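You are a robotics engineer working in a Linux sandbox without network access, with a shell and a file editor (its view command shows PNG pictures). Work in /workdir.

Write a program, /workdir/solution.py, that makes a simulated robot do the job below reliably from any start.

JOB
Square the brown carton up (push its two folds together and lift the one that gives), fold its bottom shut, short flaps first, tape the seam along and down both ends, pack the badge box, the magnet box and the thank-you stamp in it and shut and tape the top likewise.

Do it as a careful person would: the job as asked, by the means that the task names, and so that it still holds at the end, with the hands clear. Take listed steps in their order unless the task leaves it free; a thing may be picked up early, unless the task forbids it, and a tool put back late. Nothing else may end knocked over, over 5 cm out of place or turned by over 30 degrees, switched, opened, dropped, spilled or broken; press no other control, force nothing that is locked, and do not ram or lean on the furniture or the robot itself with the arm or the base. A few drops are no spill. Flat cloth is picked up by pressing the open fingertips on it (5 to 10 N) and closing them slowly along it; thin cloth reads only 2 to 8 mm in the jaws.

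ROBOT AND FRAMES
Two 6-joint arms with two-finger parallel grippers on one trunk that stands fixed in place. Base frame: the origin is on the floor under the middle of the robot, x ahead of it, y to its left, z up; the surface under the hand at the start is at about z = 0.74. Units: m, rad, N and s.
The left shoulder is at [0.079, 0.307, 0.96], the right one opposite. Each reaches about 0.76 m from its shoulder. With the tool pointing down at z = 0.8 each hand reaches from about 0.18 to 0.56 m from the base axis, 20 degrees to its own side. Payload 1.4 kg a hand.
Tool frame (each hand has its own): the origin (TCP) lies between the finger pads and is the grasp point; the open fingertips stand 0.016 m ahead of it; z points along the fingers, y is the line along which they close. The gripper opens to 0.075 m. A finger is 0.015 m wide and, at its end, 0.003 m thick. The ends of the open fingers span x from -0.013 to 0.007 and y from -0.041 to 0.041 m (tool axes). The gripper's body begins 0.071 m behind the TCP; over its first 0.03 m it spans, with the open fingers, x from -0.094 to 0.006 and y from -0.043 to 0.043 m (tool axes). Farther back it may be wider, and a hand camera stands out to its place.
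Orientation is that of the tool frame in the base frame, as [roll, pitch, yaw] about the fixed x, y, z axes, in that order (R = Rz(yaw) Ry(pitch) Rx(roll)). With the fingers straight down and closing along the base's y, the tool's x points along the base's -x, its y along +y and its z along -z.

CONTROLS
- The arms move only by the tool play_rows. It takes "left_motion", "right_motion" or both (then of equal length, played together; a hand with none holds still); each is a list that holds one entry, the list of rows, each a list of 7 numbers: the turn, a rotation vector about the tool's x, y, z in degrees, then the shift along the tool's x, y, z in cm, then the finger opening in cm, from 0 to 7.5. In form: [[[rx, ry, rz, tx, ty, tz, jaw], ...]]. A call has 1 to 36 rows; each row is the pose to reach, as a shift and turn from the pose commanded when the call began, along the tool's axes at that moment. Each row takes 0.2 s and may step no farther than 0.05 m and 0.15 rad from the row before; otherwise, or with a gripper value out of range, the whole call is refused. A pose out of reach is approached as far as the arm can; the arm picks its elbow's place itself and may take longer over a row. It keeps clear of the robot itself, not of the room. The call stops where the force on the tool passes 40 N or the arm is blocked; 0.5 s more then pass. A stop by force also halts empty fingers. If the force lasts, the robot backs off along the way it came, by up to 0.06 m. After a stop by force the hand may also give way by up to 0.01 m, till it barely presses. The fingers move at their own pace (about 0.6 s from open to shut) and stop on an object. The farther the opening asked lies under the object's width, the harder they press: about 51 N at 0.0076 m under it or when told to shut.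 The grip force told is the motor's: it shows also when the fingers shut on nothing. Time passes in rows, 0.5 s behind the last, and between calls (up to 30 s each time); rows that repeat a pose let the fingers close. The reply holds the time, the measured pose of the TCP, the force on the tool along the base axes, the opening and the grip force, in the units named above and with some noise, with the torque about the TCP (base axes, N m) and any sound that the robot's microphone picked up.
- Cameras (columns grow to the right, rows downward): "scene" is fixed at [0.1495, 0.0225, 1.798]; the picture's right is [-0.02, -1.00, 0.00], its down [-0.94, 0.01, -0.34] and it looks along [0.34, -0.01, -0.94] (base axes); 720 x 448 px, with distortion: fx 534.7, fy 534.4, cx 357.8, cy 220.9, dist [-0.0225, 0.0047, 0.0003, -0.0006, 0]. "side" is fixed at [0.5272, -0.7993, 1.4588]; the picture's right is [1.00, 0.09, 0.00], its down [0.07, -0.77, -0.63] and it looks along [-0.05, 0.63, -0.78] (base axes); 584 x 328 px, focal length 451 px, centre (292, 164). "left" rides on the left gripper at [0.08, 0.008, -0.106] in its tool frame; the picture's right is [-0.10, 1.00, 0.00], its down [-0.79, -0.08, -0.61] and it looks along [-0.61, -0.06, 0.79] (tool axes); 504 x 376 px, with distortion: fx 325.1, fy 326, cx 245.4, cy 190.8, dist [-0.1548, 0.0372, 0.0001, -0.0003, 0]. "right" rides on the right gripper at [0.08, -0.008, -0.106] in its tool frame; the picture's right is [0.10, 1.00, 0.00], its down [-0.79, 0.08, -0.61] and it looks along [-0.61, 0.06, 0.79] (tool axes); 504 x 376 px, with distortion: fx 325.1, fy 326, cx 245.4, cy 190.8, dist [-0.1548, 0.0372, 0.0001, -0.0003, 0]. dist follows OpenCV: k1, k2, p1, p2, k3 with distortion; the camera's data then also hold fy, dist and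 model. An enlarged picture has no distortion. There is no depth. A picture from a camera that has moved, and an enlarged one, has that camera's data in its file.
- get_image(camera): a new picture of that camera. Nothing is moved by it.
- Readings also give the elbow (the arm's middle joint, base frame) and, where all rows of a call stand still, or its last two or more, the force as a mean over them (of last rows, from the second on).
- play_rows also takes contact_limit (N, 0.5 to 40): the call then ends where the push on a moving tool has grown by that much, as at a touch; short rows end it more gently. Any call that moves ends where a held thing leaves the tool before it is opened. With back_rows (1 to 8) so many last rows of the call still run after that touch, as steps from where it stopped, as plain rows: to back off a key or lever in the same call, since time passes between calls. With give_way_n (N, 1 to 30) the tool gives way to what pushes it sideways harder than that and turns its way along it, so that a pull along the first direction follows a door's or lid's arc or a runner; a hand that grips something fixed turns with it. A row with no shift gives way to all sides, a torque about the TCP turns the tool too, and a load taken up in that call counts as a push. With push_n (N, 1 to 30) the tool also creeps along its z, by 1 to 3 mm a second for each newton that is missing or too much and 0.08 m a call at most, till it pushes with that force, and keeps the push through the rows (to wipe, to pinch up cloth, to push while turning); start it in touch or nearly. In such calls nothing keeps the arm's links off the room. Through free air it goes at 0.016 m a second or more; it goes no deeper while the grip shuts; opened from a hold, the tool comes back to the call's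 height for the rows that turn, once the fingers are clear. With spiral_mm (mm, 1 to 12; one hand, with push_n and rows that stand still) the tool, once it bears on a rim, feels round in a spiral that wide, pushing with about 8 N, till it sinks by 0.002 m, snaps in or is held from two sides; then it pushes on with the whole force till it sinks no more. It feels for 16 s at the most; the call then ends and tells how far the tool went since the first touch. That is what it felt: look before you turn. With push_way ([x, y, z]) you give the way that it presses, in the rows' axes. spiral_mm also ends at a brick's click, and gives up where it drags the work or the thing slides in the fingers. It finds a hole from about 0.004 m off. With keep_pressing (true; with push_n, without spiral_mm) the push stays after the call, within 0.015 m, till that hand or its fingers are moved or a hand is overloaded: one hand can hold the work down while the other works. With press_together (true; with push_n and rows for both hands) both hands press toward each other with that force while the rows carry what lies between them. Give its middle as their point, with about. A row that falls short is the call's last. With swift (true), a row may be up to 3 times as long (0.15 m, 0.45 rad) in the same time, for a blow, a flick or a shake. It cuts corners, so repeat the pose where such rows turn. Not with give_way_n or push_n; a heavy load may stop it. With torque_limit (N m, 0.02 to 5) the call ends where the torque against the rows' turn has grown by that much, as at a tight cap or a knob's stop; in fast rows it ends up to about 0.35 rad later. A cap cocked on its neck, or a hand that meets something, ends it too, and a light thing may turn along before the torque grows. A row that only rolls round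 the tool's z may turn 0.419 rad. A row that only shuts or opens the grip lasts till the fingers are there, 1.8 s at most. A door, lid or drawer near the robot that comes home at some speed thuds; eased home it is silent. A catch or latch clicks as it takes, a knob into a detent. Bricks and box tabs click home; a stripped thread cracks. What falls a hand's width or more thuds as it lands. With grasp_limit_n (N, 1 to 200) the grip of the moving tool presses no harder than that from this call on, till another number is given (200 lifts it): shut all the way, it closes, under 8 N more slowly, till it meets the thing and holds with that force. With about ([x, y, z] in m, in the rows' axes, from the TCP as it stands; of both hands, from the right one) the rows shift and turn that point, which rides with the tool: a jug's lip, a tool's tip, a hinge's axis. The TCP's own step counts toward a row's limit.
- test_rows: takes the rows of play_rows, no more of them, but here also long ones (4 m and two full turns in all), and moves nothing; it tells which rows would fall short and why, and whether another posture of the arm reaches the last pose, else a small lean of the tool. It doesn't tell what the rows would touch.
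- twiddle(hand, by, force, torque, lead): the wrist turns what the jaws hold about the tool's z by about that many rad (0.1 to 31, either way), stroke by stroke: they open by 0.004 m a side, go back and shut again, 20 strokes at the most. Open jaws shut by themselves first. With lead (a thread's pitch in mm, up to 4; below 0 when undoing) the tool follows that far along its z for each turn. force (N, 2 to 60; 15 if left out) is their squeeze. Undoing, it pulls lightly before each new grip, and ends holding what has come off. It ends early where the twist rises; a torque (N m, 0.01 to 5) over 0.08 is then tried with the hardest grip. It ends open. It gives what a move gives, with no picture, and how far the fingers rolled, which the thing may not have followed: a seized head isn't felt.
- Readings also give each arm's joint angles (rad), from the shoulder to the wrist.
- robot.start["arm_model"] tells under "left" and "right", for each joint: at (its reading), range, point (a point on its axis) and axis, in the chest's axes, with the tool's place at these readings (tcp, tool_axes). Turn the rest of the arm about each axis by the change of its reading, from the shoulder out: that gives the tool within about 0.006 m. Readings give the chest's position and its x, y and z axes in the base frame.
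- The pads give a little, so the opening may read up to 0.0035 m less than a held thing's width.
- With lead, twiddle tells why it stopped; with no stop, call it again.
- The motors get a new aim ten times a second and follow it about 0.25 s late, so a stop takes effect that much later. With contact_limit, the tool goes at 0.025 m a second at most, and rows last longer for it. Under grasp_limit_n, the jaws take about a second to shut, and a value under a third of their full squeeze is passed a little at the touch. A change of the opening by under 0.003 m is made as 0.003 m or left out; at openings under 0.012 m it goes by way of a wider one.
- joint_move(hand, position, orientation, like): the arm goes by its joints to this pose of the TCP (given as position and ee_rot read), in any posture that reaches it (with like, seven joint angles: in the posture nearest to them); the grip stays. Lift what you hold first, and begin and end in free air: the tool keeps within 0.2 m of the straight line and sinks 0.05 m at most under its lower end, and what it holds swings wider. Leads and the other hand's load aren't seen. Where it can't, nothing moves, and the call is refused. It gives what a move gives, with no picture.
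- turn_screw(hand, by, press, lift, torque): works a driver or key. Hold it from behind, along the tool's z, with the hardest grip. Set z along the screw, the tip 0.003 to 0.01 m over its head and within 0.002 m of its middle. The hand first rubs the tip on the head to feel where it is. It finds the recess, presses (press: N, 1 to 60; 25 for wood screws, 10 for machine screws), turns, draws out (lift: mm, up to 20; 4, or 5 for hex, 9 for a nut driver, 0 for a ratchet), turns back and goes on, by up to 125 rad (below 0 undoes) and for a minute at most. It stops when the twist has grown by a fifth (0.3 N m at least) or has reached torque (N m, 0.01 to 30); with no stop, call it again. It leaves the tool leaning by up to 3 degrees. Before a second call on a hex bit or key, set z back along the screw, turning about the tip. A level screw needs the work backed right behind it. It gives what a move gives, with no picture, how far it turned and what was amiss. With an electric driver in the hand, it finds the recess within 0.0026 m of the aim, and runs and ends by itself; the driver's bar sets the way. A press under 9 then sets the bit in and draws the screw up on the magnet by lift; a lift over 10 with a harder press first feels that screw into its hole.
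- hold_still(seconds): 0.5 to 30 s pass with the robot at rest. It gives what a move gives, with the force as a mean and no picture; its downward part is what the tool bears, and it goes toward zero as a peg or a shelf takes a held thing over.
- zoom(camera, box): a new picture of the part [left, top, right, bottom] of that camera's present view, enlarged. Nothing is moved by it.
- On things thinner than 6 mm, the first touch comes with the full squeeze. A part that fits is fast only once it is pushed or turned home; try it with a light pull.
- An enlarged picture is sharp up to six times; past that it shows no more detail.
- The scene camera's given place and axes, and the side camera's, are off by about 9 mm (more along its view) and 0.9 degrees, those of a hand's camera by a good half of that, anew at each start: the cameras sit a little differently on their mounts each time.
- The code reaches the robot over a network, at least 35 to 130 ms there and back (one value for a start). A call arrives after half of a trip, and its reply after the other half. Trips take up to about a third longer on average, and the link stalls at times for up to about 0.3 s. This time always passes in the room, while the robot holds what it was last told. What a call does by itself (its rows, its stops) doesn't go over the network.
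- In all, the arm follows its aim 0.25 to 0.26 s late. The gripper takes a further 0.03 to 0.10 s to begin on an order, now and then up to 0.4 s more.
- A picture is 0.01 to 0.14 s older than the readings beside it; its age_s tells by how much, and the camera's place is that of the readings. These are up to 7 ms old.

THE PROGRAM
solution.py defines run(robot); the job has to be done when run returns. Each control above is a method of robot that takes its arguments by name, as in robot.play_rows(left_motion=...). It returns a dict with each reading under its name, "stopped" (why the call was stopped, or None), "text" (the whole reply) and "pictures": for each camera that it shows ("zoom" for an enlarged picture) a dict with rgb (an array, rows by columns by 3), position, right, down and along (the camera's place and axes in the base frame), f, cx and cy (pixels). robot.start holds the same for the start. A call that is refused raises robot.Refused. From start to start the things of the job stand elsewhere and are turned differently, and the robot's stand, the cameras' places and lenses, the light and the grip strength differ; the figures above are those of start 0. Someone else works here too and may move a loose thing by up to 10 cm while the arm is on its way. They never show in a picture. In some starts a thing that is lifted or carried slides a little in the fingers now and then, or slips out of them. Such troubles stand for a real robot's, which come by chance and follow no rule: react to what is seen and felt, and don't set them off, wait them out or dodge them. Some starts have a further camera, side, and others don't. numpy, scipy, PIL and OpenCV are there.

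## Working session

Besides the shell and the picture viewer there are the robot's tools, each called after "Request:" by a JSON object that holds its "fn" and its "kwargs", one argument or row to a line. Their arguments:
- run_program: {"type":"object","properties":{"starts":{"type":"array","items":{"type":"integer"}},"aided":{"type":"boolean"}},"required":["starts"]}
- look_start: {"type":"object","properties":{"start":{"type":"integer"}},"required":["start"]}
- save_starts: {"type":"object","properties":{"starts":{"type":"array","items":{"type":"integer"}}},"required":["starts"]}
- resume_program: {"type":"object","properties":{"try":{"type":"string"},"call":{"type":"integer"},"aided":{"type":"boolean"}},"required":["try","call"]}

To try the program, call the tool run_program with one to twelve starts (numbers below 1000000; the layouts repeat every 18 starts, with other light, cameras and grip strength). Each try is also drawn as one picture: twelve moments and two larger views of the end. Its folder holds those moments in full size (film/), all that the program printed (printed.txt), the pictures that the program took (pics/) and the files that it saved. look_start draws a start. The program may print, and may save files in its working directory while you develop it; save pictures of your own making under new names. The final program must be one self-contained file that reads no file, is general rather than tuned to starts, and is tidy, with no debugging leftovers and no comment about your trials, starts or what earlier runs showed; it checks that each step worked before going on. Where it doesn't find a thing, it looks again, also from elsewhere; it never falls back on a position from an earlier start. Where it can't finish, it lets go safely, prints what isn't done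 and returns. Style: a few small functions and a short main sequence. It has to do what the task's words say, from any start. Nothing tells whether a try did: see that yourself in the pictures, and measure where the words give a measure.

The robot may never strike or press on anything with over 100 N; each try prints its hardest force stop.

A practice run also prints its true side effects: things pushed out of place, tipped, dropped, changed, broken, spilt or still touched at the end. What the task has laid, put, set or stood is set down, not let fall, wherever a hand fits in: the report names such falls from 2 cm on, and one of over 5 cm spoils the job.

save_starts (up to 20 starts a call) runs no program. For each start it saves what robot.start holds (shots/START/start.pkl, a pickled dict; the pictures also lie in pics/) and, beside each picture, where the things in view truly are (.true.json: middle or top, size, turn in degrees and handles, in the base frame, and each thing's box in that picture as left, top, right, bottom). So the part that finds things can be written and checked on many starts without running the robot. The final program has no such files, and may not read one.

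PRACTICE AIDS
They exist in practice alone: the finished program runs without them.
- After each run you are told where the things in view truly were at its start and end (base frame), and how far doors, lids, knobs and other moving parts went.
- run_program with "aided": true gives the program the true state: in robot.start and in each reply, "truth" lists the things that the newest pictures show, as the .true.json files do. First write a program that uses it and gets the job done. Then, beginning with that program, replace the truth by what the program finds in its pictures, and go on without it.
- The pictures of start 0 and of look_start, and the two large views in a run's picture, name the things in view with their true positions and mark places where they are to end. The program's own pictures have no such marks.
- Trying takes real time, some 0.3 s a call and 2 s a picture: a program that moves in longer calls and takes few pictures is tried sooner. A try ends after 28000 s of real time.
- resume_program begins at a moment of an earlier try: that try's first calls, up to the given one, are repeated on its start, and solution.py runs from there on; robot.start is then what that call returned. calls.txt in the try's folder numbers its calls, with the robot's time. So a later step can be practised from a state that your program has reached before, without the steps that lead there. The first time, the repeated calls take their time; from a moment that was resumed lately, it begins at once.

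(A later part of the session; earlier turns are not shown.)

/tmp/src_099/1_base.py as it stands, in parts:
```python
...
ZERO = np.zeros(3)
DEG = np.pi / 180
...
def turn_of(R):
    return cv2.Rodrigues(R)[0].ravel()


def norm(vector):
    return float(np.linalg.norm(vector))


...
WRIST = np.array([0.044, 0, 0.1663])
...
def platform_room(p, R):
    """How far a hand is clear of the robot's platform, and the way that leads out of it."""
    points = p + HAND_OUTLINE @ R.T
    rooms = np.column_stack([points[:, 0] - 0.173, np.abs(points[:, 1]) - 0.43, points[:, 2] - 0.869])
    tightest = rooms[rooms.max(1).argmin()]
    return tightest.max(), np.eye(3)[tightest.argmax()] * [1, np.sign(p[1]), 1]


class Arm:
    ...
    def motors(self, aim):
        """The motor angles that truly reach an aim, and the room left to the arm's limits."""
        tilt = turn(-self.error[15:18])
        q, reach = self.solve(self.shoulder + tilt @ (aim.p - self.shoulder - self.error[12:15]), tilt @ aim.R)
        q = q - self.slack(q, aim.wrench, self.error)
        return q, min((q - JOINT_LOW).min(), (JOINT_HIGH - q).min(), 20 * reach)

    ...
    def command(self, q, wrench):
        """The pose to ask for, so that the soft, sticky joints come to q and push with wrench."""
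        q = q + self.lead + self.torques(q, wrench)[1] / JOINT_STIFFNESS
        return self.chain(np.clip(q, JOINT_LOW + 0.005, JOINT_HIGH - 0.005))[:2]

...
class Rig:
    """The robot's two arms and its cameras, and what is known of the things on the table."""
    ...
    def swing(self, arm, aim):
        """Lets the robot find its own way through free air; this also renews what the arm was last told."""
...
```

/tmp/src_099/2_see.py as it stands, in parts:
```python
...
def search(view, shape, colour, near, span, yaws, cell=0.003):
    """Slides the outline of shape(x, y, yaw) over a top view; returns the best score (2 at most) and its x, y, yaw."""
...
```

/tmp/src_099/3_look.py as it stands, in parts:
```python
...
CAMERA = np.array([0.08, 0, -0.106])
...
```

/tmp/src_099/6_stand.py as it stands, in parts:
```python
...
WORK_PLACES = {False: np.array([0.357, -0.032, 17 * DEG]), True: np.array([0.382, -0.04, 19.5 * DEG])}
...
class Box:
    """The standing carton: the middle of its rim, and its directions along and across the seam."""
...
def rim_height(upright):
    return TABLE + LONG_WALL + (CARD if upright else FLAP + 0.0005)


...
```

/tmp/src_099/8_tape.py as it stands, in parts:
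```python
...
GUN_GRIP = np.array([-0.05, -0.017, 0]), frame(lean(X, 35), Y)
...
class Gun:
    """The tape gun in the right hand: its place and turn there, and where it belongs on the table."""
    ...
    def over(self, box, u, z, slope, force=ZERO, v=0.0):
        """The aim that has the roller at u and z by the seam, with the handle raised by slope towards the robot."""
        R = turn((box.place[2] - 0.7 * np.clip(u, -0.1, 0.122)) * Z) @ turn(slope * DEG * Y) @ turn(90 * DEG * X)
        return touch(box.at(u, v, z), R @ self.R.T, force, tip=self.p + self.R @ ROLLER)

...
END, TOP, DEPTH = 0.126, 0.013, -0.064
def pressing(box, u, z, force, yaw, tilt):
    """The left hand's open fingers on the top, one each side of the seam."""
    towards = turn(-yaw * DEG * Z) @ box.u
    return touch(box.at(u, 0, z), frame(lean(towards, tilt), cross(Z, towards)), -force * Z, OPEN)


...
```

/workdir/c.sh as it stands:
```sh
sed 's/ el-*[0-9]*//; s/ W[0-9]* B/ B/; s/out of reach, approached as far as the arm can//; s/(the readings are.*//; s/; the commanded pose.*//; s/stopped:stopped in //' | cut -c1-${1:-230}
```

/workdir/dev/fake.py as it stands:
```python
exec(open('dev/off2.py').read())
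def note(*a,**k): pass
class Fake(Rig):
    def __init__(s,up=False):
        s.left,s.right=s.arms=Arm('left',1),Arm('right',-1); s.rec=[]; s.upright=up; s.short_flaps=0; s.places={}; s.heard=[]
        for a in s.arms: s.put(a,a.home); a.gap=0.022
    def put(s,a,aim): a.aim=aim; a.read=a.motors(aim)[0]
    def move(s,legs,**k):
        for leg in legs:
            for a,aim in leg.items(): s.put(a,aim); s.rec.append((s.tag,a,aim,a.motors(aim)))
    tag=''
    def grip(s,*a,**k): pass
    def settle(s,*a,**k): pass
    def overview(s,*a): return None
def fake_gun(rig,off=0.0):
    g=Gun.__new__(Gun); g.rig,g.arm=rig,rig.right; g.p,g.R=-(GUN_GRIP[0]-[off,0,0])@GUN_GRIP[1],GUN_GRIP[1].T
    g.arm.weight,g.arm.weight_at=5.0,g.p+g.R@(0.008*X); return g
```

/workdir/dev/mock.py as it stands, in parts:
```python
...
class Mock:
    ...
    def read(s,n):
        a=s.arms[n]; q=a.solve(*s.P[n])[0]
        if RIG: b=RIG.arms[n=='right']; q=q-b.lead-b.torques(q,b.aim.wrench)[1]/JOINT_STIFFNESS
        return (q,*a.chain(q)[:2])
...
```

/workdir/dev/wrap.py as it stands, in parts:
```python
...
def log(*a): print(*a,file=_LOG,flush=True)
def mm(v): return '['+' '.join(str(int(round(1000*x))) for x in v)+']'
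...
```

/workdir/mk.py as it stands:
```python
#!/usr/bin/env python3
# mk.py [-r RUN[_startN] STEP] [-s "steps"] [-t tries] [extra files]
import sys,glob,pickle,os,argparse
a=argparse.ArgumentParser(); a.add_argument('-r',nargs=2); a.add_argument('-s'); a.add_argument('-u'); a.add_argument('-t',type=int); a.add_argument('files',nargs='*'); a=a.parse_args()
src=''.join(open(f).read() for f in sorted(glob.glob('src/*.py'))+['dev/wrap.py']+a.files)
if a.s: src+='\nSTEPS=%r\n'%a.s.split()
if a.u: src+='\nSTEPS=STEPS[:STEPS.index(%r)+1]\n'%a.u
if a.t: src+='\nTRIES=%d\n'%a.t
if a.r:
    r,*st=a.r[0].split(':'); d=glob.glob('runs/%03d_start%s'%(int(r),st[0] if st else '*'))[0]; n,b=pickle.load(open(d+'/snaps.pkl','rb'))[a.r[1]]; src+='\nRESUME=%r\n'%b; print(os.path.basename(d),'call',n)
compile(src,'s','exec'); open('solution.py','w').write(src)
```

View /workdir/v/m.png

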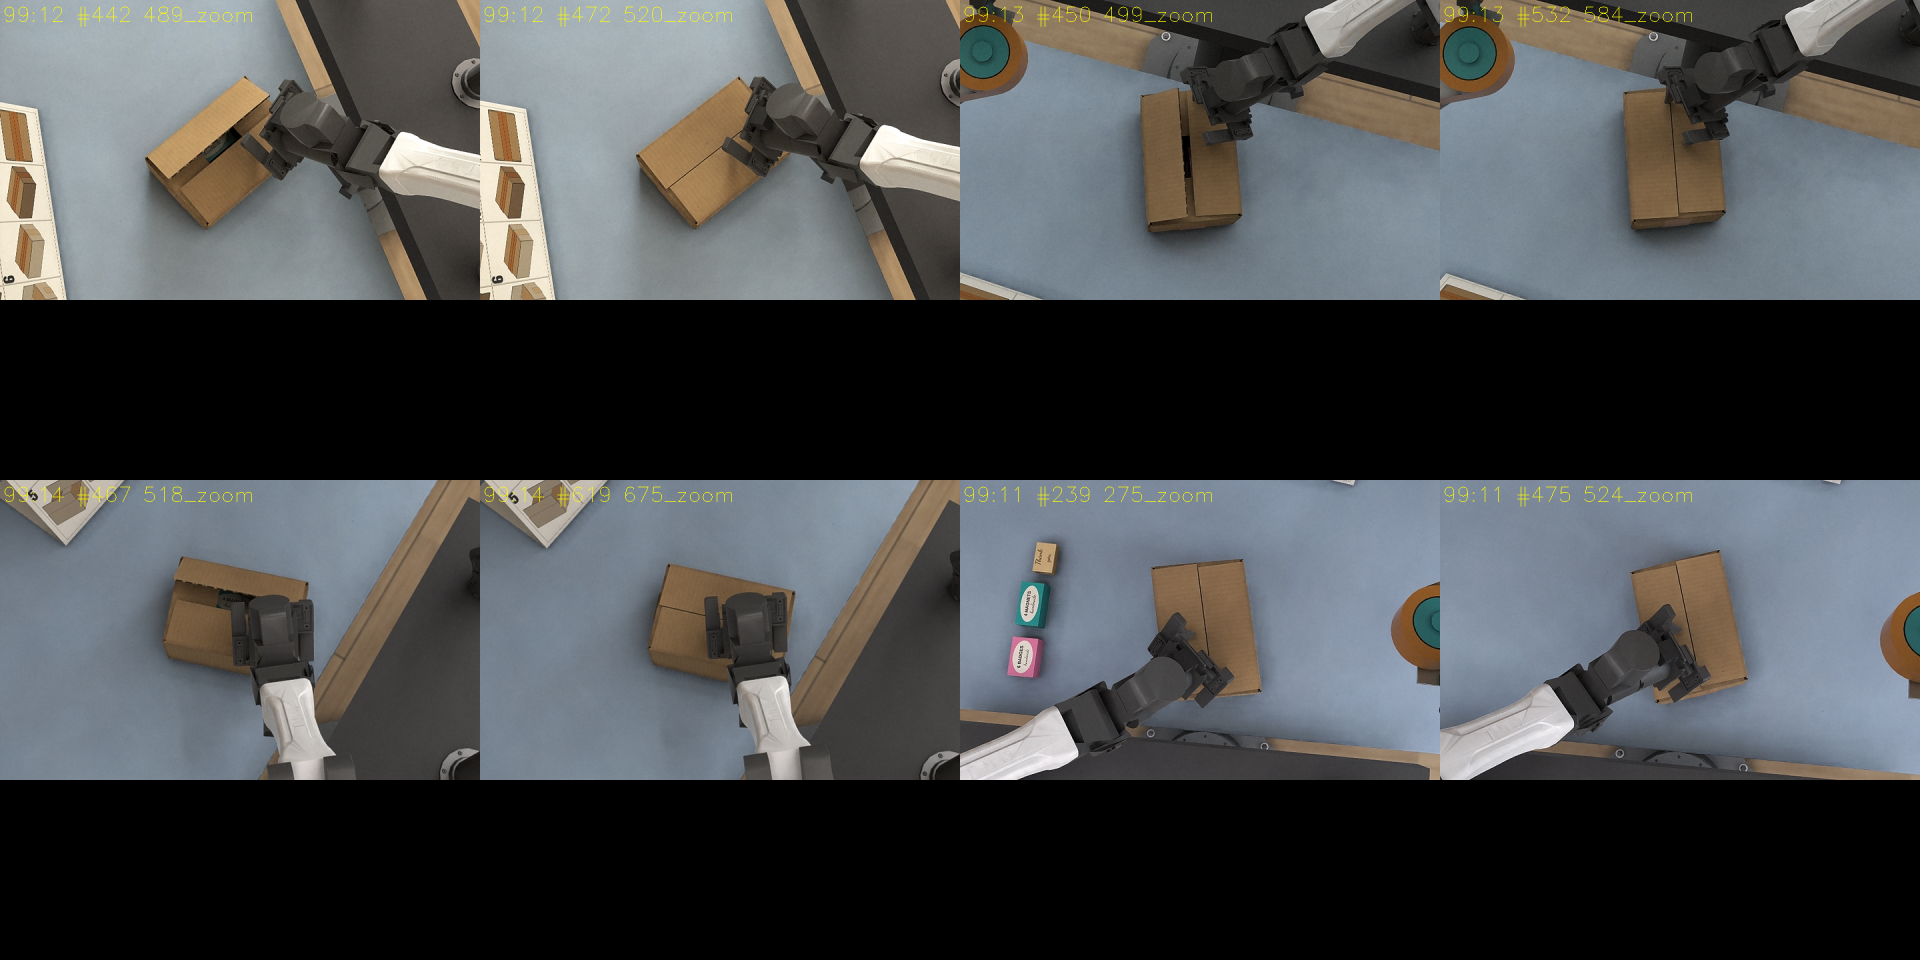

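```bash
cd /workdir && cat > /tmp/t2.py <<'E'
exec(open('dev/fake.py').read())
for up in (False,True):
  for dx in (-0.01,0,0.01,0.02):
    rig=Fake(up); box=Box(WORK_PLACES[up]+[dx,0,0],rim_height(up)); a=rig.left
    out=[]
    for z,f,yaw,tilt in ((0.055,0,15,20),(0.025,5,48,20),(0.004,14,60,20),(0.004,14,60,28),(0.005,16,60,40),(0.005,19,60,48),(0.005,19,60,54),(0.005,19,62,54),(0.005,17,60,50)):
        aim=pressing(box,-0.04,z,f,yaw,tilt); q,room=a.motors(aim)
        out.append('%.2f/%.2f'%(room,8*platform_room(*a.command(q,aim.wrench))[0]))
    print(up,dx,*out)
print()
for dx in (-0.015,-0.01,0,0.01,0.02,0.03):
    up=True; rig=Fake(up); box=Box(WORK_PLACES[up]+[dx,0,0],rim_height(up)); g=fake_gun(rig); a=rig.right
    out=[]
    for u,z,sl,F in ((0.15,0.04,68,ZERO),(0.147,DEPTH,80,ZERO),(END,DEPTH,80,-5*box.u),(END,-0.013,68,-5*box.u),(0.1,TOP,62,-10*Z),(-0.09,TOP,53,-7*Z),(-END,-0.017,41,5.5*box.u),(-END,DEPTH,41,5.5*box.u),(-END,DEPTH,58,5*box.u),(-0.148,DEPTH,58,ZERO)):
        aim=g.over(box,u,z,sl,F); q,room=a.motors(aim); p,R=a.command(q,aim.wrench); w=p-R@WRIST
        out.append('%.2f/%d'%(room,1000*norm((w-a.shoulder)[:2])))
    print(dx,*out)
E
python3 /tmp/t2.py; grep -n "robot's body" runs/099_start13/log.txt | cut -c1-420 | head -8
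```

```text
False -0.01 0.23/1.50 0.54/1.13 0.64/0.75 0.86/0.67 1.07/0.47 0.90/0.26 0.77/0.13 0.77/0.13 0.86/0.24
False 0 0.22/1.50 0.53/1.13 0.63/0.74 0.86/0.67 1.10/0.47 0.92/0.25 0.79/0.12 0.79/0.13 0.88/0.24
False 0.01 0.22/1.50 0.52/1.13 0.62/0.74 0.85/0.66 1.12/0.46 0.94/0.25 0.81/0.12 0.81/0.12 0.90/0.23
False 0.02 0.20/1.50 0.51/1.12 0.61/0.78 0.84/0.66 1.15/0.45 0.96/0.28 0.84/0.11 0.83/0.11 0.92/0.23
True -0.01 0.46/0.93 0.76/0.60 0.86/0.33 1.09/0.21 1.01/0.01 0.84/-0.14 0.73/-0.19 0.72/-0.17 0.81/-0.11
True 0 0.45/0.93 0.75/0.60 0.85/0.41 1.08/0.28 1.04/0.08 0.87/-0.08 0.75/-0.13 0.75/-0.11 0.83/-0.04
True 0.01 0.44/0.93 0.74/0.60 0.83/0.49 1.07/0.36 1.06/0.15 0.89/-0.01 0.78/-0.07 0.77/-0.05 0.86/0.02
True 0.02 0.43/0.93 0.72/0.60 0.82/0.57 1.06/0.43 1.09/0.22 0.92/0.05 0.80/-0.00 0.80/0.02 0.88/0.09

-0.015 0.39/447 0.39/500 0.38/467 0.38/416 0.41/373 0.48/171 0.23/115 0.06/120 0.37/181 0.31/143
-0.01 0.40/452 0.40/505 0.39/471 0.38/421 0.42/378 0.47/176 0.24/120 0.08/126 0.38/186 0.33/148
0 0.41/461 0.36/514 0.40/481 0.40/430 0.43/387 0.47/186 0.26/131 0.11/136 0.42/196 0.36/158
0.01 0.42/470 0.17/523 0.41/490 0.41/439 0.44/397 0.47/196 0.28/142 0.13/147 0.45/206 0.39/168
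0.02 0.42/479 -0.03/529 0.37/500 0.42/449 0.45/407 0.47/205 0.31/152 0.17/157 0.47/215 0.43/178
0.03 0.28/488 -0.22/530 0.18/509 0.42/458 0.46/417 0.46/215 0.34/163 0.20/167 0.47/225 0.46/187
826:#587 928s roll |l[402 -29 842] e[-12 3 -6]3d F[1 0 23] g74 |r[136 -121 935] e[1 -1 6]1d F[-5 -2 -2] g22 C[374 -44 792] el90 az19 W88 B93/90/90/90 T98/98/90/91 right hand out of reach, approached as far as the arm can:row 3 (row 3: the arm would meet the robot's body; short by 0.003 m and 0.0 rad) heard:snap, rip
832:#592 933s withdraw |l[398 -27 863] e[4 -2 -17]0d F[0 -1 -1] g75 |r[133 -126 942] e[-1 13 -19]2d F[-1 1 -4] g22 C[374 -44 792] el90 az19 W88 B93/90/90/90 T98/98/90/90 right hand out of reach, approached as far as the arm can:row 2 (row 2: the arm would meet the robot's body; short by 0.011 m and 0.035 rad)
964:#675 1061s roll |l[388 -26 842] e[-8 4 -3]2d F[3 2 23] g74 |r[132 -99 957] e[2 1 22]2d F[-7 -3 2] g23 C[356 -40 792] el90 az16 W88 B93/90/90/90 T98/98/90/91 right hand out of reach, approached as far as the arm can:row 2 (row 2: the arm would meet the robot's body; short by 0.004 m and 0.017 rad) heard:rip
1120:#776 1214s roll |l[390 -20 842] e[-9 4 -5]2d F[3 2 21] g75 |r[128 -95 956] e[2 1 18]1d F[-8 -4 1] g22 C[359 -35 792] el90 az16 W88 B93/90/90/90 T98/98/90/91 right hand out of reach, approached as far as the arm can:row 2 (row 2: the arm would meet the robot's body; short by 0.004 m and 0.0 rad)
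```

```bash
cd /workdir && grep -l test_rows dev/* /tmp/*.py 2>/dev/null; f=$(grep -l test_rows dev/* /tmp/*.py 2>/dev/null | tail -1); cat $f | head -50; sed -n 810,826p runs/099_start13/log.txt | ./c.sh 200
```

```text
dev/e1.py
def run(robot):
    s=robot.start
    cmd={h:(np.array(s[h+'_position']),rpy(s[h+'_ee_rot'])) for h in('left','right')}
    def go(h,p,R,jaw=7.5,**k):
        p0,R0=cmd[h]; p=np.array(p,float)
        w=logr(R0.T@R); d=R0.T@(p-p0)
        n=int(max(np.linalg.norm(w)/0.13,np.linalg.norm(d)/0.04))+1
        rows=[list(np.degrees(w)*i/n)+list(100*d*i/n)+[jaw] for i in range(1,n+1)]
        t=time.time()
        r=robot.play_rows(**{h+'_motion':[rows]},**k)
        cmd[h]=(p,R)
        print('cmd',p,'n',n,'dt',time.time()-t,'err',np.array(r[h+'_position'])-p,np.degrees(logr(rpy(r[h+'_ee_rot'])@R.T)))
        return r
    D=frame([0,0,-1],[0,1,0])
    r=go('right',[0.45,-0.5,0.95],D)
    print(r['text']); print({k:v for k,v in r.items() if k not in('text','pictures','truth')}); print(list(r['pictures']))
    r=go('right',[0.45,-0.5,0.95],D)
    print(r['text'])
    r=robot.hold_still(seconds=1); print(r['text'])
    r=robot.test_rows(right_motion=[[[0,0,0,-30,0,0,7.5]]]); print(r)
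    r=go('right',[0.54,-0.48,0.88],D)
    r=robot.zoom(camera='right',box=[120,0,400,210])
    r=robot.joint_move(hand='right',position=[0.5,-0.42,0.86],orientation=list(Rot.from_matrix(frame([0.3,-0.6,-1],[0,1,0])).as_euler('xyz')))
    print(r['text'])
    robot.get_image(camera='right')
    robot.get_image(camera='side')
#579 918s roll |l[403 -27 842] e[-11 4 -6]3d F[-1 1 22] g74 |r[148 -113 1026] e[-1 1 3]1d F[1 0 -3] g22 C[374 -44 792] az19 B93/90/90/90 T98/98/90/91
  gun -138 17 0.0 [0.1 0.  0. ] in hand [2 2 -1] [0.5 0.2 0.9] roller true [-130 6 26] read [-137 3 21] al 47
#580 919s roll |l[403 -27 842] e[-11 4 -6]3d F[-1 1 22] g74 |r[135 -120 980] e[-1 -1 2]0d F[1 0 -4] g22 C[374 -44 792] az19 B93/90/90/90 T98/98/90/91
  gun -136 -17 0.0 [ 0.  -0.1 -0.1] in hand [4 3 1] [1.  0.3 1. ] roller true [-129 2 -11] read [-138 0 -16] al 41
#581 920s roll |l[402 -28 842] e[-12 3 -6]3d F[0 0 23] g74 |r[141 -118 976] e[-2 0 1]3d F[-2 -2 -2] g22 C[374 -44 792] az19 B93/90/90/90 T98/98/90/91
  gun -126 -17 2.5 [ 0.  -0.1 -0.2] in hand [5 4 1] [ 1.3 -0.3  0.5] roller true [-126 3 -18] read [-135 3 -21] al 43
#582 922s roll |l[402 -29 842] e[-12 3 -6]3d F[1 0 23] g74 |r[133 -121 977] e[-1 0 1]0d F[-1 -1 -3] g22 C[374 -44 792] az19 B93/90/90/90 T98/98/90/91
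  gun -126 -17 2.5 [ 0.  -0.1 -0.2] in hand [6 4 1] [ 1.4 -0.2  0.9] roller true [-125 2 -11] read [-126 0 -15] al 40
#583 923s roll |l[402 -29 842] e[-12 3 -6]3d F[2 1 22] g74 |r[132 -121 978] e[-2 0 2]1d F[-3 0 -3] g22 C[374 -44 792] az19 B93/90/90/90 T98/98/90/91 heard:rip
  gun -126 -17 5.5 [ 0.  -0.1 -0.3] in hand [6 3 2] [ 0.5 -0.7  0.3] roller true [-127 0 -12] read [-126 1 -13] al 40
#584 924s roll |l[402 -29 842] e[-12 3 -6]3d F[3 0 22] g74 |r[135 -121 967] e[2 -1 4]1d F[-5 -1 -2] g22 C[374 -44 792] az19 B93/90/90/90 T98/98/90/91 heard:rip
  gun -126 -29 5.5 [-0.  -0.2 -0.5] in hand [6 3 2] [ 0.3 -0.2  0.8] roller true [-125 1 -23] read [-126 1 -26] al 41
#585 925s roll |l[402 -29 842] e[-12 3 -6]3d F[1 1 23] g74 |r[135 -121 954] e[1 0 1]1d F[-5 -3 -2] g22 C[374 -44 792] az19 B93/90/90/90 T98/98/90/91
  gun -126 -40 5.5 [ 0.  -0.2 -0.7] in hand [6 3 2] [ 0.5 -0.2  0.6] roller true [-125 1 -37] read [-126 1 -39] al 41
#586 926s roll |l[402 -29 842] e[-12 3 -6]3d F[2 0 23] g74 |r[136 -121 942] e[2 0 2]1d F[-5 -2 -2] g22 C[374 -44 792] az19 B93/90/90/90 T98/98/90/91 heard:rip
  gun -126 -52 5.5 [-0.  -0.3 -0.8] in hand [6 3 2] [ 0.2 -0.3  0.9] roller true [-124 0 -48] read [-126 1 -52] al 41
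#587 928s roll |l[402 -29 842] e[-12 3 -6]3d F[1 0 23] g74 |r[136 -121 935] e[1 -1 6]1d F[-5 -2 -2] g22 C[374 -44 792] az19 B93/90/90/90 T98/98/90/91 right hand :row 3 (row 3: the arm would meet the r
```

```bash
cd /workdir && cat > dev/probe_body.py <<'E'

def run(robot):
    import re
    rig=Rig(robot); a=rig.right
    g=Gun.__new__(Gun); g.rig,g.arm=rig,a; g.p,g.R=-GUN_GRIP[0]@GUN_GRIP[1],GUN_GRIP[1].T
    W=WORK_PLACES[True]; rim=rim_height(True)
    rig.swing(a,a.home)
    rig.swing(a,g.over(Box(W+[0.06,0,0],rim),-END,0,45))
    a.weight,a.weight_at=5.0,g.p+g.R@(0.008*X)
    p0,R0=a.sent
    def pose(dx,dy,dyaw,z,slope):
        box=Box(W+[dx,dy,dyaw*DEG],rim); aim=g.over(box,-END,z,slope,5.5*box.u); q,room=a.motors(aim)
        return (*a.command(q,aim.wrench),room)
    def short(dx,*v):
        p,R,room=pose(dx,*v)
        r=robot.test_rows(right_motion=[[np.r_[turn_of(R0.T@R)/DEG,100*R0.T@(p-p0),7.5].tolist()]])
        return 'body' in r['text'],r['text']
    log(short(-0.03,0,0,DEPTH,41)[1]); log(short(0.02,0,0,DEPTH,41)[1])
    for v in [(0,0,DEPTH,41),(0,0,-0.017,41),(0,0,-0.04,41),(0,0,-0.056,41),(0,0,-0.072,41),(0.01,0,DEPTH,41),(-0.01,0,DEPTH,41),(0,-3,DEPTH,41),(0,3,DEPTH,41),(0,0,DEPTH,44),(0,0,DEPTH,38),(0,0,DEPTH,48)]:
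        lo,hi=-0.04,0.02
        for _ in range(5):
            m=(lo+hi)/2
            if short(m,*v)[0]: lo=m
            else: hi=m
        p,R,room=pose(hi,*v)
        log(v,'dx limit',round(1000*hi),'room %.2f'%room,'p',mm(p),'wrist',mm(p-R@WRIST),'cam',mm(p+R@CAMERA),'z',mm(R[:,2]))
E
./mk.py dev/probe_body.py
```

```text
(no output)
```

Request:
{"fn": "run_program", "kwargs": {
  "starts": [13]
}}

```text
start 13: the program ran to its end; ended at 8 s after 64 calls; force stops 0; side effects: none; picture: runs/100_start13/film.png
truly, at the start (base frame, m): brown carton middle [0.513, -0.088, 0.742], turned -95.0 degrees; badge box middle [0.316, 0.066, 0.755], turned -110.0 degrees; brown carton inside top [0.469, -0.085, 0.818], turned -95.0 degrees; magnet box middle [0.428, 0.133, 0.757], turned -24.0 degrees; thank-you stamp middle [0.549, 0.076, 0.752], turned 171.0 degrees; brown carton back bottom flap middle [0.412, -0.23, 0.751], turned to 0.0 degrees (shut 90.0, open 0.0); brown carton front bottom flap middle [0.425, -0.081, 0.742], turned to 0.0 degrees (shut 90.0, open 0.0); brown carton left bottom flap middle [0.432, -0.046, 0.748], turned to 0.0 degrees (shut 90.0, open 0.0); brown carton right bottom flap middle [0.413, -0.266, 0.744], turned to -0.0 degrees (shut 90.0, open 0.0); brown carton back wall middle [0.501, -0.238, 0.751], turned to 178.0 degrees (shut 90.0, open 0.0); brown carton left wall middle [0.516, -0.053, 0.748], turned to 2.0 degrees (shut 90.0, open 0.0); brown carton right wall middle [0.498, -0.273, 0.744], turned to 2.0 degrees (shut 90.0, open 0.0); brown carton back top flap middle [0.589, -0.245, 0.751], turned to 0.0 degrees (shut 90.0, open 0.0); brown carton front top flap middle [0.602, -0.096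, 0.742], turned to 0.0 degrees (shut 90.0, open 0.0); brown carton left top flap middle [0.601, -0.061, 0.748], turned to 0.0 degrees (shut 90.0, open 0.0); brown carton right top flap middle [0.583, -0.28, 0.744], turned to -0.0 degrees (shut 90.0, open 0.0)
truly, at the end (base frame, m): brown carton middle [0.513, -0.088, 0.742], turned -95.0 degrees; badge box middle [0.316, 0.066, 0.755], turned -110.0 degrees; brown carton inside top [0.469, -0.085, 0.818], turned -95.0 degrees; magnet box middle [0.428, 0.133, 0.757], turned -24.0 degrees; thank-you stamp middle [0.549, 0.076, 0.752], turned 171.0 degrees; brown carton front bottom flap middle [0.425, -0.081, 0.742], turned to 0.0 degrees (shut 90.0, open 0.0); brown carton back bottom flap middle [0.412, -0.23, 0.751], turned to 0.0 degrees (shut 90.0, open 0.0); brown carton left bottom flap middle [0.432, -0.046, 0.748], turned to 0.0 degrees (shut 90.0, open 0.0); brown carton right bottom flap middle [0.413, -0.266, 0.744], turned to -0.0 degrees (shut 90.0, open 0.0); brown carton left wall middle [0.516, -0.053, 0.748], turned to 2.0 degrees (shut 90.0, open 0.0); brown carton back wall middle [0.501, -0.238, 0.751], turned to 178.0 degrees (shut 90.0, open 0.0); brown carton right wall middle [0.498, -0.273, 0.744], turned to 2.0 degrees (shut 90.0, open 0.0); brown carton left top flap middle [0.601, -0.061, 0.748], turned to 0.0 degrees (shut 90.0, open 0.0)
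truly, parts that move: brown carton back bottom flap turns from 90 (shut) to 0 (open) degrees: 0 at the start, 0 to 0 on the way, 0 at the end; brown carton front bottom flap turns from 90 (shut) to 0 (open) degrees: 0 at the start, 0 to 0 on the way, 0 at the end; brown carton left bottom flap turns from 90 (shut) to 0 (open) degrees: 0 at the start, 0 to 0 on the way, 0 at the end; brown carton right bottom flap turns from 90 (shut) to 0 (open) degrees: -0 at the start, -0 to -0 on the way, -0 at the end; brown carton back wall turns from 90 (shut) to 0 (open) degrees: 178 at the start, 178 to 178 on the way, 178 at the end; brown carton left wall turns from 90 (shut) to 0 (open) degrees: 2 at the start, 2 to 2 on the way, 2 at the end; brown carton right wall turns from 90 (shut) to 0 (open) degrees: 2 at the start, 2 to 2 on the way, 2 at the end; brown carton back top flap turns from 90 (shut) to 0 (open) degrees: 0 at the start, 0 to 0 on the way, 0 at the end
```

```bash
cd /workdir && cat runs/100_start13/log.txt | cut -c1-400
```

```text
every row is in reach
every row is in reach
(0, 0, -0.064, 41) dx limit -38 room 0.01 p [133 -126 963] wrist [154 -293 994] cam [45 -212 1013] z [121 958 -260]
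(0, 0, -0.017, 41) dx limit -38 room 0.19 p [129 -126 1009] wrist [150 -294 1040] cam [41 -212 1060] z [119 958 -261]
(0, 0, -0.04, 41) dx limit -38 room 0.11 p [130 -126 987] wrist [152 -294 1018] cam [43 -212 1037] z [120 958 -260]
(0, 0, -0.056, 41) dx limit -38 room 0.04 p [132 -126 971] wrist [154 -294 1002] cam [44 -212 1021] z [121 958 -260]
(0, 0, -0.072, 41) dx limit -38 room -0.02 p [134 -126 955] wrist [156 -293 986] cam [46 -212 1005] z [121 958 -259]
(0.01, 0, -0.064, 41) dx limit -38 room -0.03 p [135 -114 967] wrist [152 -282 1000] cam [44 -197 1016] z [147 952 -268]
(-0.01, 0, -0.064, 41) dx limit -38 room 0.07 p [135 -137 962] wrist [155 -306 986] cam [48 -224 1011] z [126 965 -228]
(0, -3, -0.064, 41) dx limit -36 room -0.06 p [132 -111 980] wrist [136 -281 1011] cam [34 -189 1025] z [228 943 -244]
(0, 3, -0.064, 41) dx limit -8 room 0.20 p [174 -138 961] wrist [201 -307 984] cam [89 -229 1009] z [85 972 -220]
(0, 0, -0.064, 44) dx limit -38 room 0.06 p [142 -121 971] wrist [164 -289 1004] cam [56 -206 1025] z [113 953 -281]
(0, 0, -0.064, 38) dx limit -32 room -0.01 p [131 -130 955] wrist [152 -298 983] cam [42 -217 1000] z [128 964 -233]
(0, 0, -0.064, 48) dx limit -38 room 0.12 p [154 -116 980] wrist [178 -282 1015] cam [71 -199 1041] z [98 947 -307]
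```

```bash
cd /workdir && python3 - <<'E'
s=open('dev/probe_body.py').read()
i=s.index("    log(short(-0.03")
s=s[:i]+'''    out=[]
    for dyaw in (-4,-2,0,2,4):
        for dy in (-0.02,-0.01,0,0.01):
            line=''
            for dx in (-0.02,-0.01,0,0.01,0.02):
                b,t=short(dx,dy,dyaw,DEPTH,41); p,R,room=pose(dx,dy,dyaw,DEPTH,41); m=re.search(r'short by ([\\d.]+) m and ([\\d.]+)',t)
                line+=' | %s %5.2f'%(('B' if b else 'o')+m[1][2:] if m else '    ',room); out.append((dx,dy,dyaw,p,R,t))
            log(dyaw,dy,line)
    pickle.dump(out,open('probe.pkl','wb'))
'''
s=s.replace("Box(W+[0.06,0,0],rim),-END,0,45","Box(W+[0.03,0.02,0],rim),-END,DEPTH,48")
open('dev/probe_body.py','w').write(s)
E
./mk.py dev/probe_body.py
```

```text
(no output)
```

Request:
{"fn": "run_program", "kwargs": {
  "starts": [13]
}}

```text
start 13: the program ran to its end; ended at 11 s after 102 calls; force stops 0; side effects: none; picture: runs/101_start13/film.png
truly, at the start (base frame, m): brown carton middle [0.513, -0.088, 0.742], turned -95.0 degrees; badge box middle [0.316, 0.066, 0.755], turned -110.0 degrees; brown carton inside top [0.469, -0.085, 0.818], turned -95.0 degrees; magnet box middle [0.428, 0.133, 0.757], turned -24.0 degrees; thank-you stamp middle [0.549, 0.076, 0.752], turned 171.0 degrees; brown carton back bottom flap middle [0.412, -0.23, 0.751], turned to 0.0 degrees (shut 90.0, open 0.0); brown carton front bottom flap middle [0.425, -0.081, 0.742], turned to 0.0 degrees (shut 90.0, open 0.0); brown carton left bottom flap middle [0.432, -0.046, 0.748], turned to 0.0 degrees (shut 90.0, open 0.0); brown carton right bottom flap middle [0.413, -0.266, 0.744], turned to -0.0 degrees (shut 90.0, open 0.0); brown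 carton back wall middle [0.501, -0.238, 0.751], turned to 178.0 degrees (shut 90.0, open 0.0); brown carton left wall middle [0.516, -0.053, 0.748], turned to 2.0 degrees (shut 90.0, open 0.0); brown carton right wall middle [0.498, -0.273, 0.744], turned to 2.0 degrees (shut 90.0, open 0.0); brown carton back top flap middle [0.589, -0.245, 0.751], turned to 0.0 degrees (shut 90.0, open 0.0); brown carton front top flap middle [0.602, -0.096, 0.742], turned to 0.0 degrees (shut 90.0, open 0.0); brown carton left top flap middle [0.601, -0.061, 0.748], turned to 0.0 degrees (shut 90.0, open 0.0); brown carton right top flap middle [0.583, -0.28, 0.744], turned to -0.0 degrees (shut 90.0, open 0.0)
truly, at the end (base frame, m): brown carton middle [0.513, -0.088, 0.742], turned -95.0 degrees; badge box middle [0.316, 0.066, 0.755], turned -110.0 degrees; brown carton inside top [0.469, -0.085, 0.818], turned -95.0 degrees; magnet box middle [0.428, 0.133, 0.757], turned -24.0 degrees; thank-you stamp middle [0.549, 0.076, 0.752], turned 171.0 degrees; brown carton front bottom flap middle [0.425, -0.081, 0.742], turned to 0.0 degrees (shut 90.0, open 0.0); brown carton left bottom flap middle [0.432, -0.046, 0.748], turned to 0.0 degrees (shut 90.0, open 0.0); brown carton back bottom flap middle [0.412, -0.23, 0.751], turned to 0.0 degrees (shut 90.0, open 0.0); brown carton right bottom flap middle [0.413, -0.266, 0.744], turned to -0.0 degrees (shut 90.0, open 0.0); brown carton left wall middle [0.516, -0.053, 0.748], turned to 2.0 degrees (shut 90.0, open 0.0); brown carton back wall middle [0.501, -0.238, 0.751], turned to 178.0 degrees (shut 90.0, open 0.0); brown carton right wall middle [0.498, -0.273, 0.744], turned to 2.0 degrees (shut 90.0, open 0.0); brown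 carton left top flap middle [0.601, -0.061, 0.748], turned to 0.0 degrees (shut 90.0, open 0.0); brown carton front top flap middle [0.602, -0.096, 0.742], turned to 0.0 degrees (shut 90.0, open 0.0); brown carton back top flap middle [0.589, -0.245, 0.751], turned to 0.0 degrees (shut 90.0, open 0.0)
truly, parts that move: brown carton back bottom flap turns from 90 (shut) to 0 (open) degrees: 0 at the start, 0 to 0 on the way, 0 at the end; brown carton front bottom flap turns from 90 (shut) to 0 (open) degrees: 0 at the start, 0 to 0 on the way, 0 at the end; brown carton left bottom flap turns from 90 (shut) to 0 (open) degrees: 0 at the start, 0 to 0 on the way, 0 at the end; brown carton right bottom flap turns from 90 (shut) to 0 (open) degrees: -0 at the start, -0 to -0 on the way, -0 at the end; brown carton back wall turns from 90 (shut) to 0 (open) degrees: 178 at the start, 178 to 178 on the way, 178 at the end; brown carton left wall turns from 90 (shut) to 0 (open) degrees: 2 at the start, 2 to 2 on the way, 2 at the end; brown carton right wall turns from 90 (shut) to 0 (open) degrees: 2 at the start, 2 to 2 on the way, 2 at the end; brown carton back top flap turns from 90 (shut) to 0 (open) degrees: 0 at the start, 0 to 0 on the way, 0 at the end
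```

```bash
cd /workdir && cat runs/101_start13/log.txt | cut -c1-400
```

```text
-4 -0.02  |       0.01 |       0.03 |       0.05 |       0.07 |       0.10
-4 -0.01  |      -0.03 |      -0.02 |       0.00 |       0.03 |       0.05
-4 0  |      -0.07 |      -0.05 |      -0.03 |      -0.01 |       0.02
-4 0.01  |      -0.09 |      -0.08 |      -0.06 |      -0.03 |      -0.00
-2 -0.02  |       0.08 |       0.10 |       0.13 |       0.15 |       0.18
-2 -0.01  |       0.03 |       0.05 |       0.08 |       0.10 |       0.13
-2 0  |      -0.02 |       0.01 |       0.03 |       0.06 |       0.09
-2 0.01  |      -0.05 |      -0.03 |      -0.01 |       0.02 |       0.05
0 -0.02  | B006  0.15 | B006  0.18 | B004  0.20 |       0.23 |       0.26
0 -0.01  |       0.10 |       0.13 |       0.15 |       0.18 |       0.21
0 0  |       0.05 |       0.08 |       0.11 |       0.13 |       0.17
0 0.01  |       0.01 |       0.03 |       0.06 |       0.09 |       0.13
2 -0.02  | B012  0.22 | B01  0.24 | B008  0.27 | B006  0.30 |       0.33
2 -0.01  | B006  0.18 | B005  0.20 | B004  0.23 |       0.26 |       0.29
2 0  |       0.13 |       0.16 |       0.19 |       0.22 |       0.25
2 0.01  |       0.08 |       0.11 |       0.14 |       0.17 |       0.20
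4 -0.02  | B016  0.28 | B014  0.31 | B012  0.34 | B009  0.37 | B005  0.36
4 -0.01  | B011  0.24 | B009  0.27 | B007  0.30 | B004  0.33 |       0.34
4 0  | B005  0.20 | B004  0.23 |       0.26 |       0.29 |       0.33
4 0.01  |       0.16 |       0.19 |       0.22 |       0.25 |       0.29
```

```bash
cd /workdir && sed -n 948,964p runs/099_start13/log.txt | sed 's/|l\[[^|]*|/|/' | ./c.sh 170; grep -n "cal seen" -A1 runs/099_start13/log.txt | cut -c1-330; grep -n "find_box" -A1 runs/099_start13/log.txt | grep "box \[" | tail -12 | cut -c1-130
```

```text
#667 1051s roll |r[120 -103 973] e[0 -1 2]1d F[-4 0 -4] g22 C[356 -40 792] az16 B93/90/90/90 T98/98/90/91 heard:rip
  gun -126 -17 5.5 [ 0.  -0.1 -0.4] in hand [0 0 -2] [ 0.  -0.1  0.4] roller true [-127 0 -14] read [-125 -2 -14] al 40
#668 1052s roll |r[120 -103 968] e[0 -1 9]1d F[-7 -4 1] g22 C[356 -40 792] az16 B93/90/90/90 T98/98/90/91 heard:rip
  gun -126 -29 5.5 [-0.   0.  -0.6] in hand [2 0 -2] [-0.3  0.1 -0.7] roller true [-126 1 -20] read [-124 -1 -17] al 41
#669 1054s roll |r[123 -102 962] e[0 0 4]1d F[-7 -3 -1] g22 C[356 -40 792] az16 B93/90/90/90 T98/98/90/91
  gun -126 -29 5.5 [ 0.   0.1 -1.3] in hand [1 1 -1] [-0.2  0.1 -0.1] roller true [-126 2 -27] read [-127 -1 -26] al 42
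#670 1055s roll |r[124 -102 967] e[2 0 20]2d F[-6 -4 0] g23 C[356 -40 792] az16 B93/90/90/90 T98/98/90/91
  gun -126 -40 5.5 [ 0.   0.1 -1.4] in hand [2 1 -1] [-0.8  0.4 -2.8] roller true [-126 1 -24] read [-119 -1 -17] al 42
#671 1056s roll |r[130 -100 957] e[2 1 10]2d F[-6 -4 0] g23 C[356 -40 792] az16 B93/90/90/90 T98/98/90/91 heard:rip
  gun -126 -40 5.5 [ 0.   0.1 -1.4] in hand [1 1 -1] [-1.2  0.3 -2.5] roller true [-126 2 -38] read [-127 0 -33] al 45
#672 1057s roll |r[130 -99 960] e[3 1 13]2d F[-4 -3 -1] g23 C[356 -40 792] az16 B93/90/90/90 T98/98/90/91
  gun -126 -40 5.5 [ 0.   0.1 -1.9] in hand [3 1 -1] [-0.1  0.3 -2.6] roller true [-125 3 -36] read [-125 0 -29] al 44
#673 1058s roll |r[132 -99 956] e[4 1 9]2d F[-5 -2 -1] g23 C[356 -40 792] az16 B93/90/90/90 T98/98/90/91 heard:rip
  gun -126 -40 5.5 [ 0.   0.1 -2. ] in hand [1 1 -1] [-0.2  0.3 -2.1] roller true [-125 2 -39] read [-127 0 -35] al 45
#674 1060s roll |r[132 -99 960] e[4 1 13]2d F[-4 -2 -1] g23 C[356 -40 792] az16 B93/90/90/90 T98/98/90/91 heard:rip
  gun -126 -40 5.5 [-0.   0.2 -2. ] in hand [2 0 -1] [-0.3  0.3 -3.7] roller true [-127 3 -38] read [-123 0 -29] al 45
#675 1061s roll |r[132 -99 957] e[2 1 22]2d F[-7 -3 2] g23 C[356 -40 792] az16 B93/90/90/90 T98/98/90/91 right hand :row 2 (row 2: the arm would meet the robot's body; sh
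63:  cal seen 0.85 matched 0.95 z [0.6 0.2 -0.8 -0.2 3.1 0.5 0.0 -0.9 0.7 -0.3 0.1 0.2 -0.6 -1.0 -0.2 -0.1 -0.1 -0.4 0.3 0.1 -0.8 -0.7 -1.0 -0.1 0.2 -0.2 0.8 0.4 1.7 0.3 0.0 -0.1 -0.3 -0.2 -0.1 -0.4 1.2 0.7 -0.1 0.6 -0.6 0.1 2.0 0.1 1.8 -0.0 0.7 0.0]
64-  gauge [-3.4  2.4 -0.1]
543-  box [378 -33] [17 94 0 95 95 47 1] 0.75 0.97 true C[376 -33 792] el90 az17 W87 B93/90/90/90 T98/98/41/0
554-  box [382 -38] [19 94 0 95 95 44 1] 0.78 0.98 true C[380 -38 792] el90 az19 W87 B93/90/90/90 T98/98/41/0
574-  box [381 -36] [18 94 0 95 95 44 40] 0.8 0.97 true C[379 -36 792] el90 az19 W87 B93/90/90/90 T98/98/41/45
577-  box [381 -36] [18 94 0 95 95 44 40] 0.82 0.98 true C[379 -36 792] el90 az19 W87 B93/90/90/90 T98/98/41/45
587-  box [381 -36] [18 94 0 95 95 44 40] 0.81 0.97 true C[379 -36 792] el90 az19 W87 B93/90/90/90 T98/98/41/45
704-  box [383 -48] [19 94 0 95 95 55 47] 0.8 0.96 true C[381 -48 792] el90 az20 W88 B93/90/90/90 T98/98/54/52
715-  box [383 -48] [19 94 0 95 95 55 47] 0.8 0.97 true C[381 -48 792] el90 az20 W88 B93/90/90/90 T98/98/54/52
845-  box [376 -44] [18 94 0 95 95 90 90] 0.78 0.97 true C[375 -44 792] el90 az19 W88 B93/90/90/90 T98/98/90/90
855-  box [376 -44] [18 94 0 95 95 90 90] 0.78 0.97 true C[375 -44 792] el90 az19 W88 B93/90/90/90 T98/98/90/90
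981-  box [358 -41] [16 94 0 95 95 90 90] 0.74 0.98 true C[356 -40 792] el90 az16 W88 B93/90/90/90 T98/98/90/91
992-  box [381 -39] [18 94 0 95 95 80 90] 0.81 0.97 true C[379 -39 792] el90 az19 W88 B93/90/90/90 T98/98/90/90
1003-  box [381 -39] [18 94 0 95 95 84 90] 0.78 0.97 true C[379 -39 792] el90 az19 W88 B93/90/90/90 T98/98/90/90
```

```bash
cd /workdir && cat > dev/drift.py <<'E'
import re,sys,glob,numpy as np
for f in sorted(sum((glob.glob('runs/%03d_start*/log.txt'%int(r)) for r in sys.argv[1:]),[])):
    s='';last=None;who0=None
    for l in open(f):
        m=re.match(r'#\d+ \d+s (\w+) .*C\[(.*?)\] el(\S+) az(\S+) W',l)
        if not m: 
            if 'TROUBLE' in l and s: print(s,l.strip()[:60]); s=''
            continue
        c=np.r_[np.array(m[2].split(),float)[:2],float(m[4])]
        if m[1]=='hold_flaps' and not s: s=f"{f[5:-8]:12s}{'top' if float(m[3])>0 else 'bot'} {c.astype(int)}"; c0=c
        elif s and m[1]!=who0 and m[1] in('measure','leave_flaps','hold_far_end','cut'):
            s+=f" {m[1][:5]}{(c-c0).astype(int)}"
            if m[1]=='cut': print(s); s=''
        who0=m[1]
E
python3 dev/drift.py 94 98 99
```

```text
094_start0  bot [358 -30  16] measu[0 1 0] leave[0 1 0] hold_[0 0 0] cut[ 1 -3  0]
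094_start0  top [384 -35  18] measu[ 0 -1  0] leave[ 0 -1  0] hold_[ 0 -2  0] cut[  6 -12  -4]
094_start0  top [384 -40  18] measu[ 0 -1  0] leave[ 0 -1  0] hold_[ 0 -1  0] TROUBLE tape the roller does not follow the carton
094_start0  top [382 -38  18] measu[0 0 0] leave[0 0 0] hold_[0 0 0] cut[0 0 0]
094_start17 bot [359 -37  18] measu[-1  1  0] leave[-1  1  0] hold_[-1  0  0] TROUBLE tape the roller does not follow the carton
094_start17 bot [361 -39  18] measu[0 1 0] TROUBLE tape stopped in row 6 (right hand): the held thing l
094_start2  bot [361 -28  17] TROUBLE tape the long flaps do not go down
094_start2  bot [357 -30  16] measu[-1  1  0] leave[-1  1  0] hold_[-1  1  0] cut[ 0 -1  0]
094_start2  bot [357 -31  16] measu[0 1 0] leave[-1  1 -1] hold_[-1  1 -1] cut[ 0 -1 -1]
094_start2  top [373 -36  20] measu[0 0 0] leave[1 0 0] TROUBLE tape left hand out of reach, approached as far as th
094_start2  top [382 -40  17] TROUBLE tape the carton has moved
094_start3  bot [351 -33  18] measu[-1  1  0] leave[-1  1  0] hold_[-1  1  0] cut[ 0 -2  0]
094_start3  bot [350 -33  18] measu[0 0 0] leave[0 0 0] hold_[0 0 0] cut[ 1 -3  0]
094_start3  top [376 -46  17] measu[0 0 0] leave[0 0 0] hold_[0 0 0] cut[0 0 0]
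094_start6  bot [352 -30  18] measu[ 0 -1  0] leave[-1  0  0] hold_[-1  0  0] cut[ 1 -4  0]
094_start6  bot [352 -33  18] measu[-1  1 -2] leave[-2  1 -2] hold_[-2  1 -2] cut[-1 -3 -2]
094_start6  top [384 -40  20] measu[ 0 -2  1] leave[ 0 -2  1] hold_[ 0 -5  0] cut[  7 -17  -3]
094_start6  top [383 -40  19] measu[0 0 0] leave[0 0 0] hold_[0 0 0] TROUBLE tape the roller does not follow the carton
094_start6  top [385 -37  19] measu[0 0 0] leave[0 0 0] hold_[0 0 0] cut[ 4  2 -2]
094_start7  bot [358 -37  18] measu[-1  2  0] leave[-1  1  0] hold_[-1  1  0] cut[-1  0  0]
098_start10 bot [358 -35  17] measu[-2  4  0] leave[-4  5  0] hold_[-4  5  0] cut[-4  4  0]
098_start10 top [379 -39  18] measu[0 0 0] leave[0 0 0] hold_[0 0 0] cut[1 0 0]
098_start12 bot [349 -25  18] measu[ 7 -7 -1] leave[ 6 -5 -1] hold_[ 6 -5 -1] TROUBLE tape the roller does not bear on the carton
098_start12 bot [357 -28  17] measu[-4  0  0] leave[-4 -1  0] hold_[-4 -1  0] cut[-3 -3  0]
098_start8  bot [356 -32  18] measu[-1  3 -1] leave[-3  3  0] hold_[-3  3  0] cut[-2  2  0]
098_start8  top [380 -40  19] measu[0 0 0] leave[0 0 0] TROUBLE tape left hand out of reach, approached as far as th
098_start8  top [384 -47  20] measu[-3  1  0] leave[-4  2 -1] TROUBLE tape left hand out of reach, approached as far as th
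098_start8  top [378 -39  19] measu[-1  0  0] leave[-5  1 -1] TROUBLE tape left hand out of reach, approached as far as th
098_start8  top [379 -39  19] measu[0 0 0] leave[-3  0  0] TROUBLE tape left hand out of reach, approached as far as th
098_start9  bot [357 -28  18] measu[-1  0  0] leave[-1 -1  0] hold_[-1 -1  0] cut[-1 -2  0]
099_start11 bot [354 -31  17] measu[-7  2 -3] leave[-7  2 -3] hold_[-7  2 -3] cut[-7  1 -3]
099_start11 top [382 -35  18] measu[0 0 0] leave[0 0 0] hold_[0 0 0] cut[0 0 0]
099_start11 top [382 -35  18] measu[ 0  0 -1] leave[ 0  0 -1] hold_[-1  0 -1] cut[-1  0 -1]
099_start12 bot [350 -25  18] measu[0 1 0] leave[0 0 0] hold_[0 0 0] cut[ 0 -1  0]
099_start12 top [378 -42  19] TROUBLE tape the carton has moved
099_start12 top [391 -48  19] measu[-4  2 -2] leave[-5  2 -2] hold_[-5  2 -2] cut[-5  2 -2]
099_start13 bot [356 -22  18] measu[-2  2 -1] leave[-3  1 -1] hold_[-3  1 -1] cut[-2 -1 -1]
099_start13 top [379 -36  19] measu[0 0 0] leave[1 0 0] hold_[ 2 -1  0] TROUBLE tape stopped in row 1 (left hand): the force on the 
099_start13 top [381 -48  20] measu[-3  2 -1] leave[-4  2 -1] hold_[-7  4 -1] TROUBLE tape right hand out of reach, approached as far as t
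099_start13 top [375 -44  19] measu[-12   4  -3] leave[-12   4  -3] hold_[-19   4  -3] TROUBLE tape right hand out of reach, approached as far as t
099_start13 top [379 -39  19] measu[-12   4  -3] leave[-13   4  -3] hold_[-20   4  -3] TROUBLE tape right hand out of reach, approached as far as t
099_start14 bot [353 -29  17] measu[0 0 0] leave[0 0 0] hold_[0 1 0] cut[0 0 0]
099_start14 top [380 -34  19] measu[ 9 -3  0] leave[17 -7  0] hold_[17 -7  0] TROUBLE tape stopped in row 3 (left hand): the force on the 
099_start14 top [383 -36  19] measu[0 0 0] leave[-1  0  0] hold_[-1  0  0] cut[-1  0  0]
099_start15 bot [363 -35  17] measu[-3  2 -2] leave[-4  2 -2] hold_[-4  2 -2] cut[-3  0 -2]
099_start15 bot [360 -35  15] measu[-1  3  0] leave[-5  4  3] hold_[-5  4  3] cut[-5  3  3]
099_start15 top [387 -35  18] measu[-3  2  0] leave[-4  2  0] hold_[-6  3  0] cut[-6  3  0]
099_start15 top [381 -32  18] measu[-3  2 -1] leave[-3  2 -1] hold_[-4  2 -1] cut[-4  2 -1]
```

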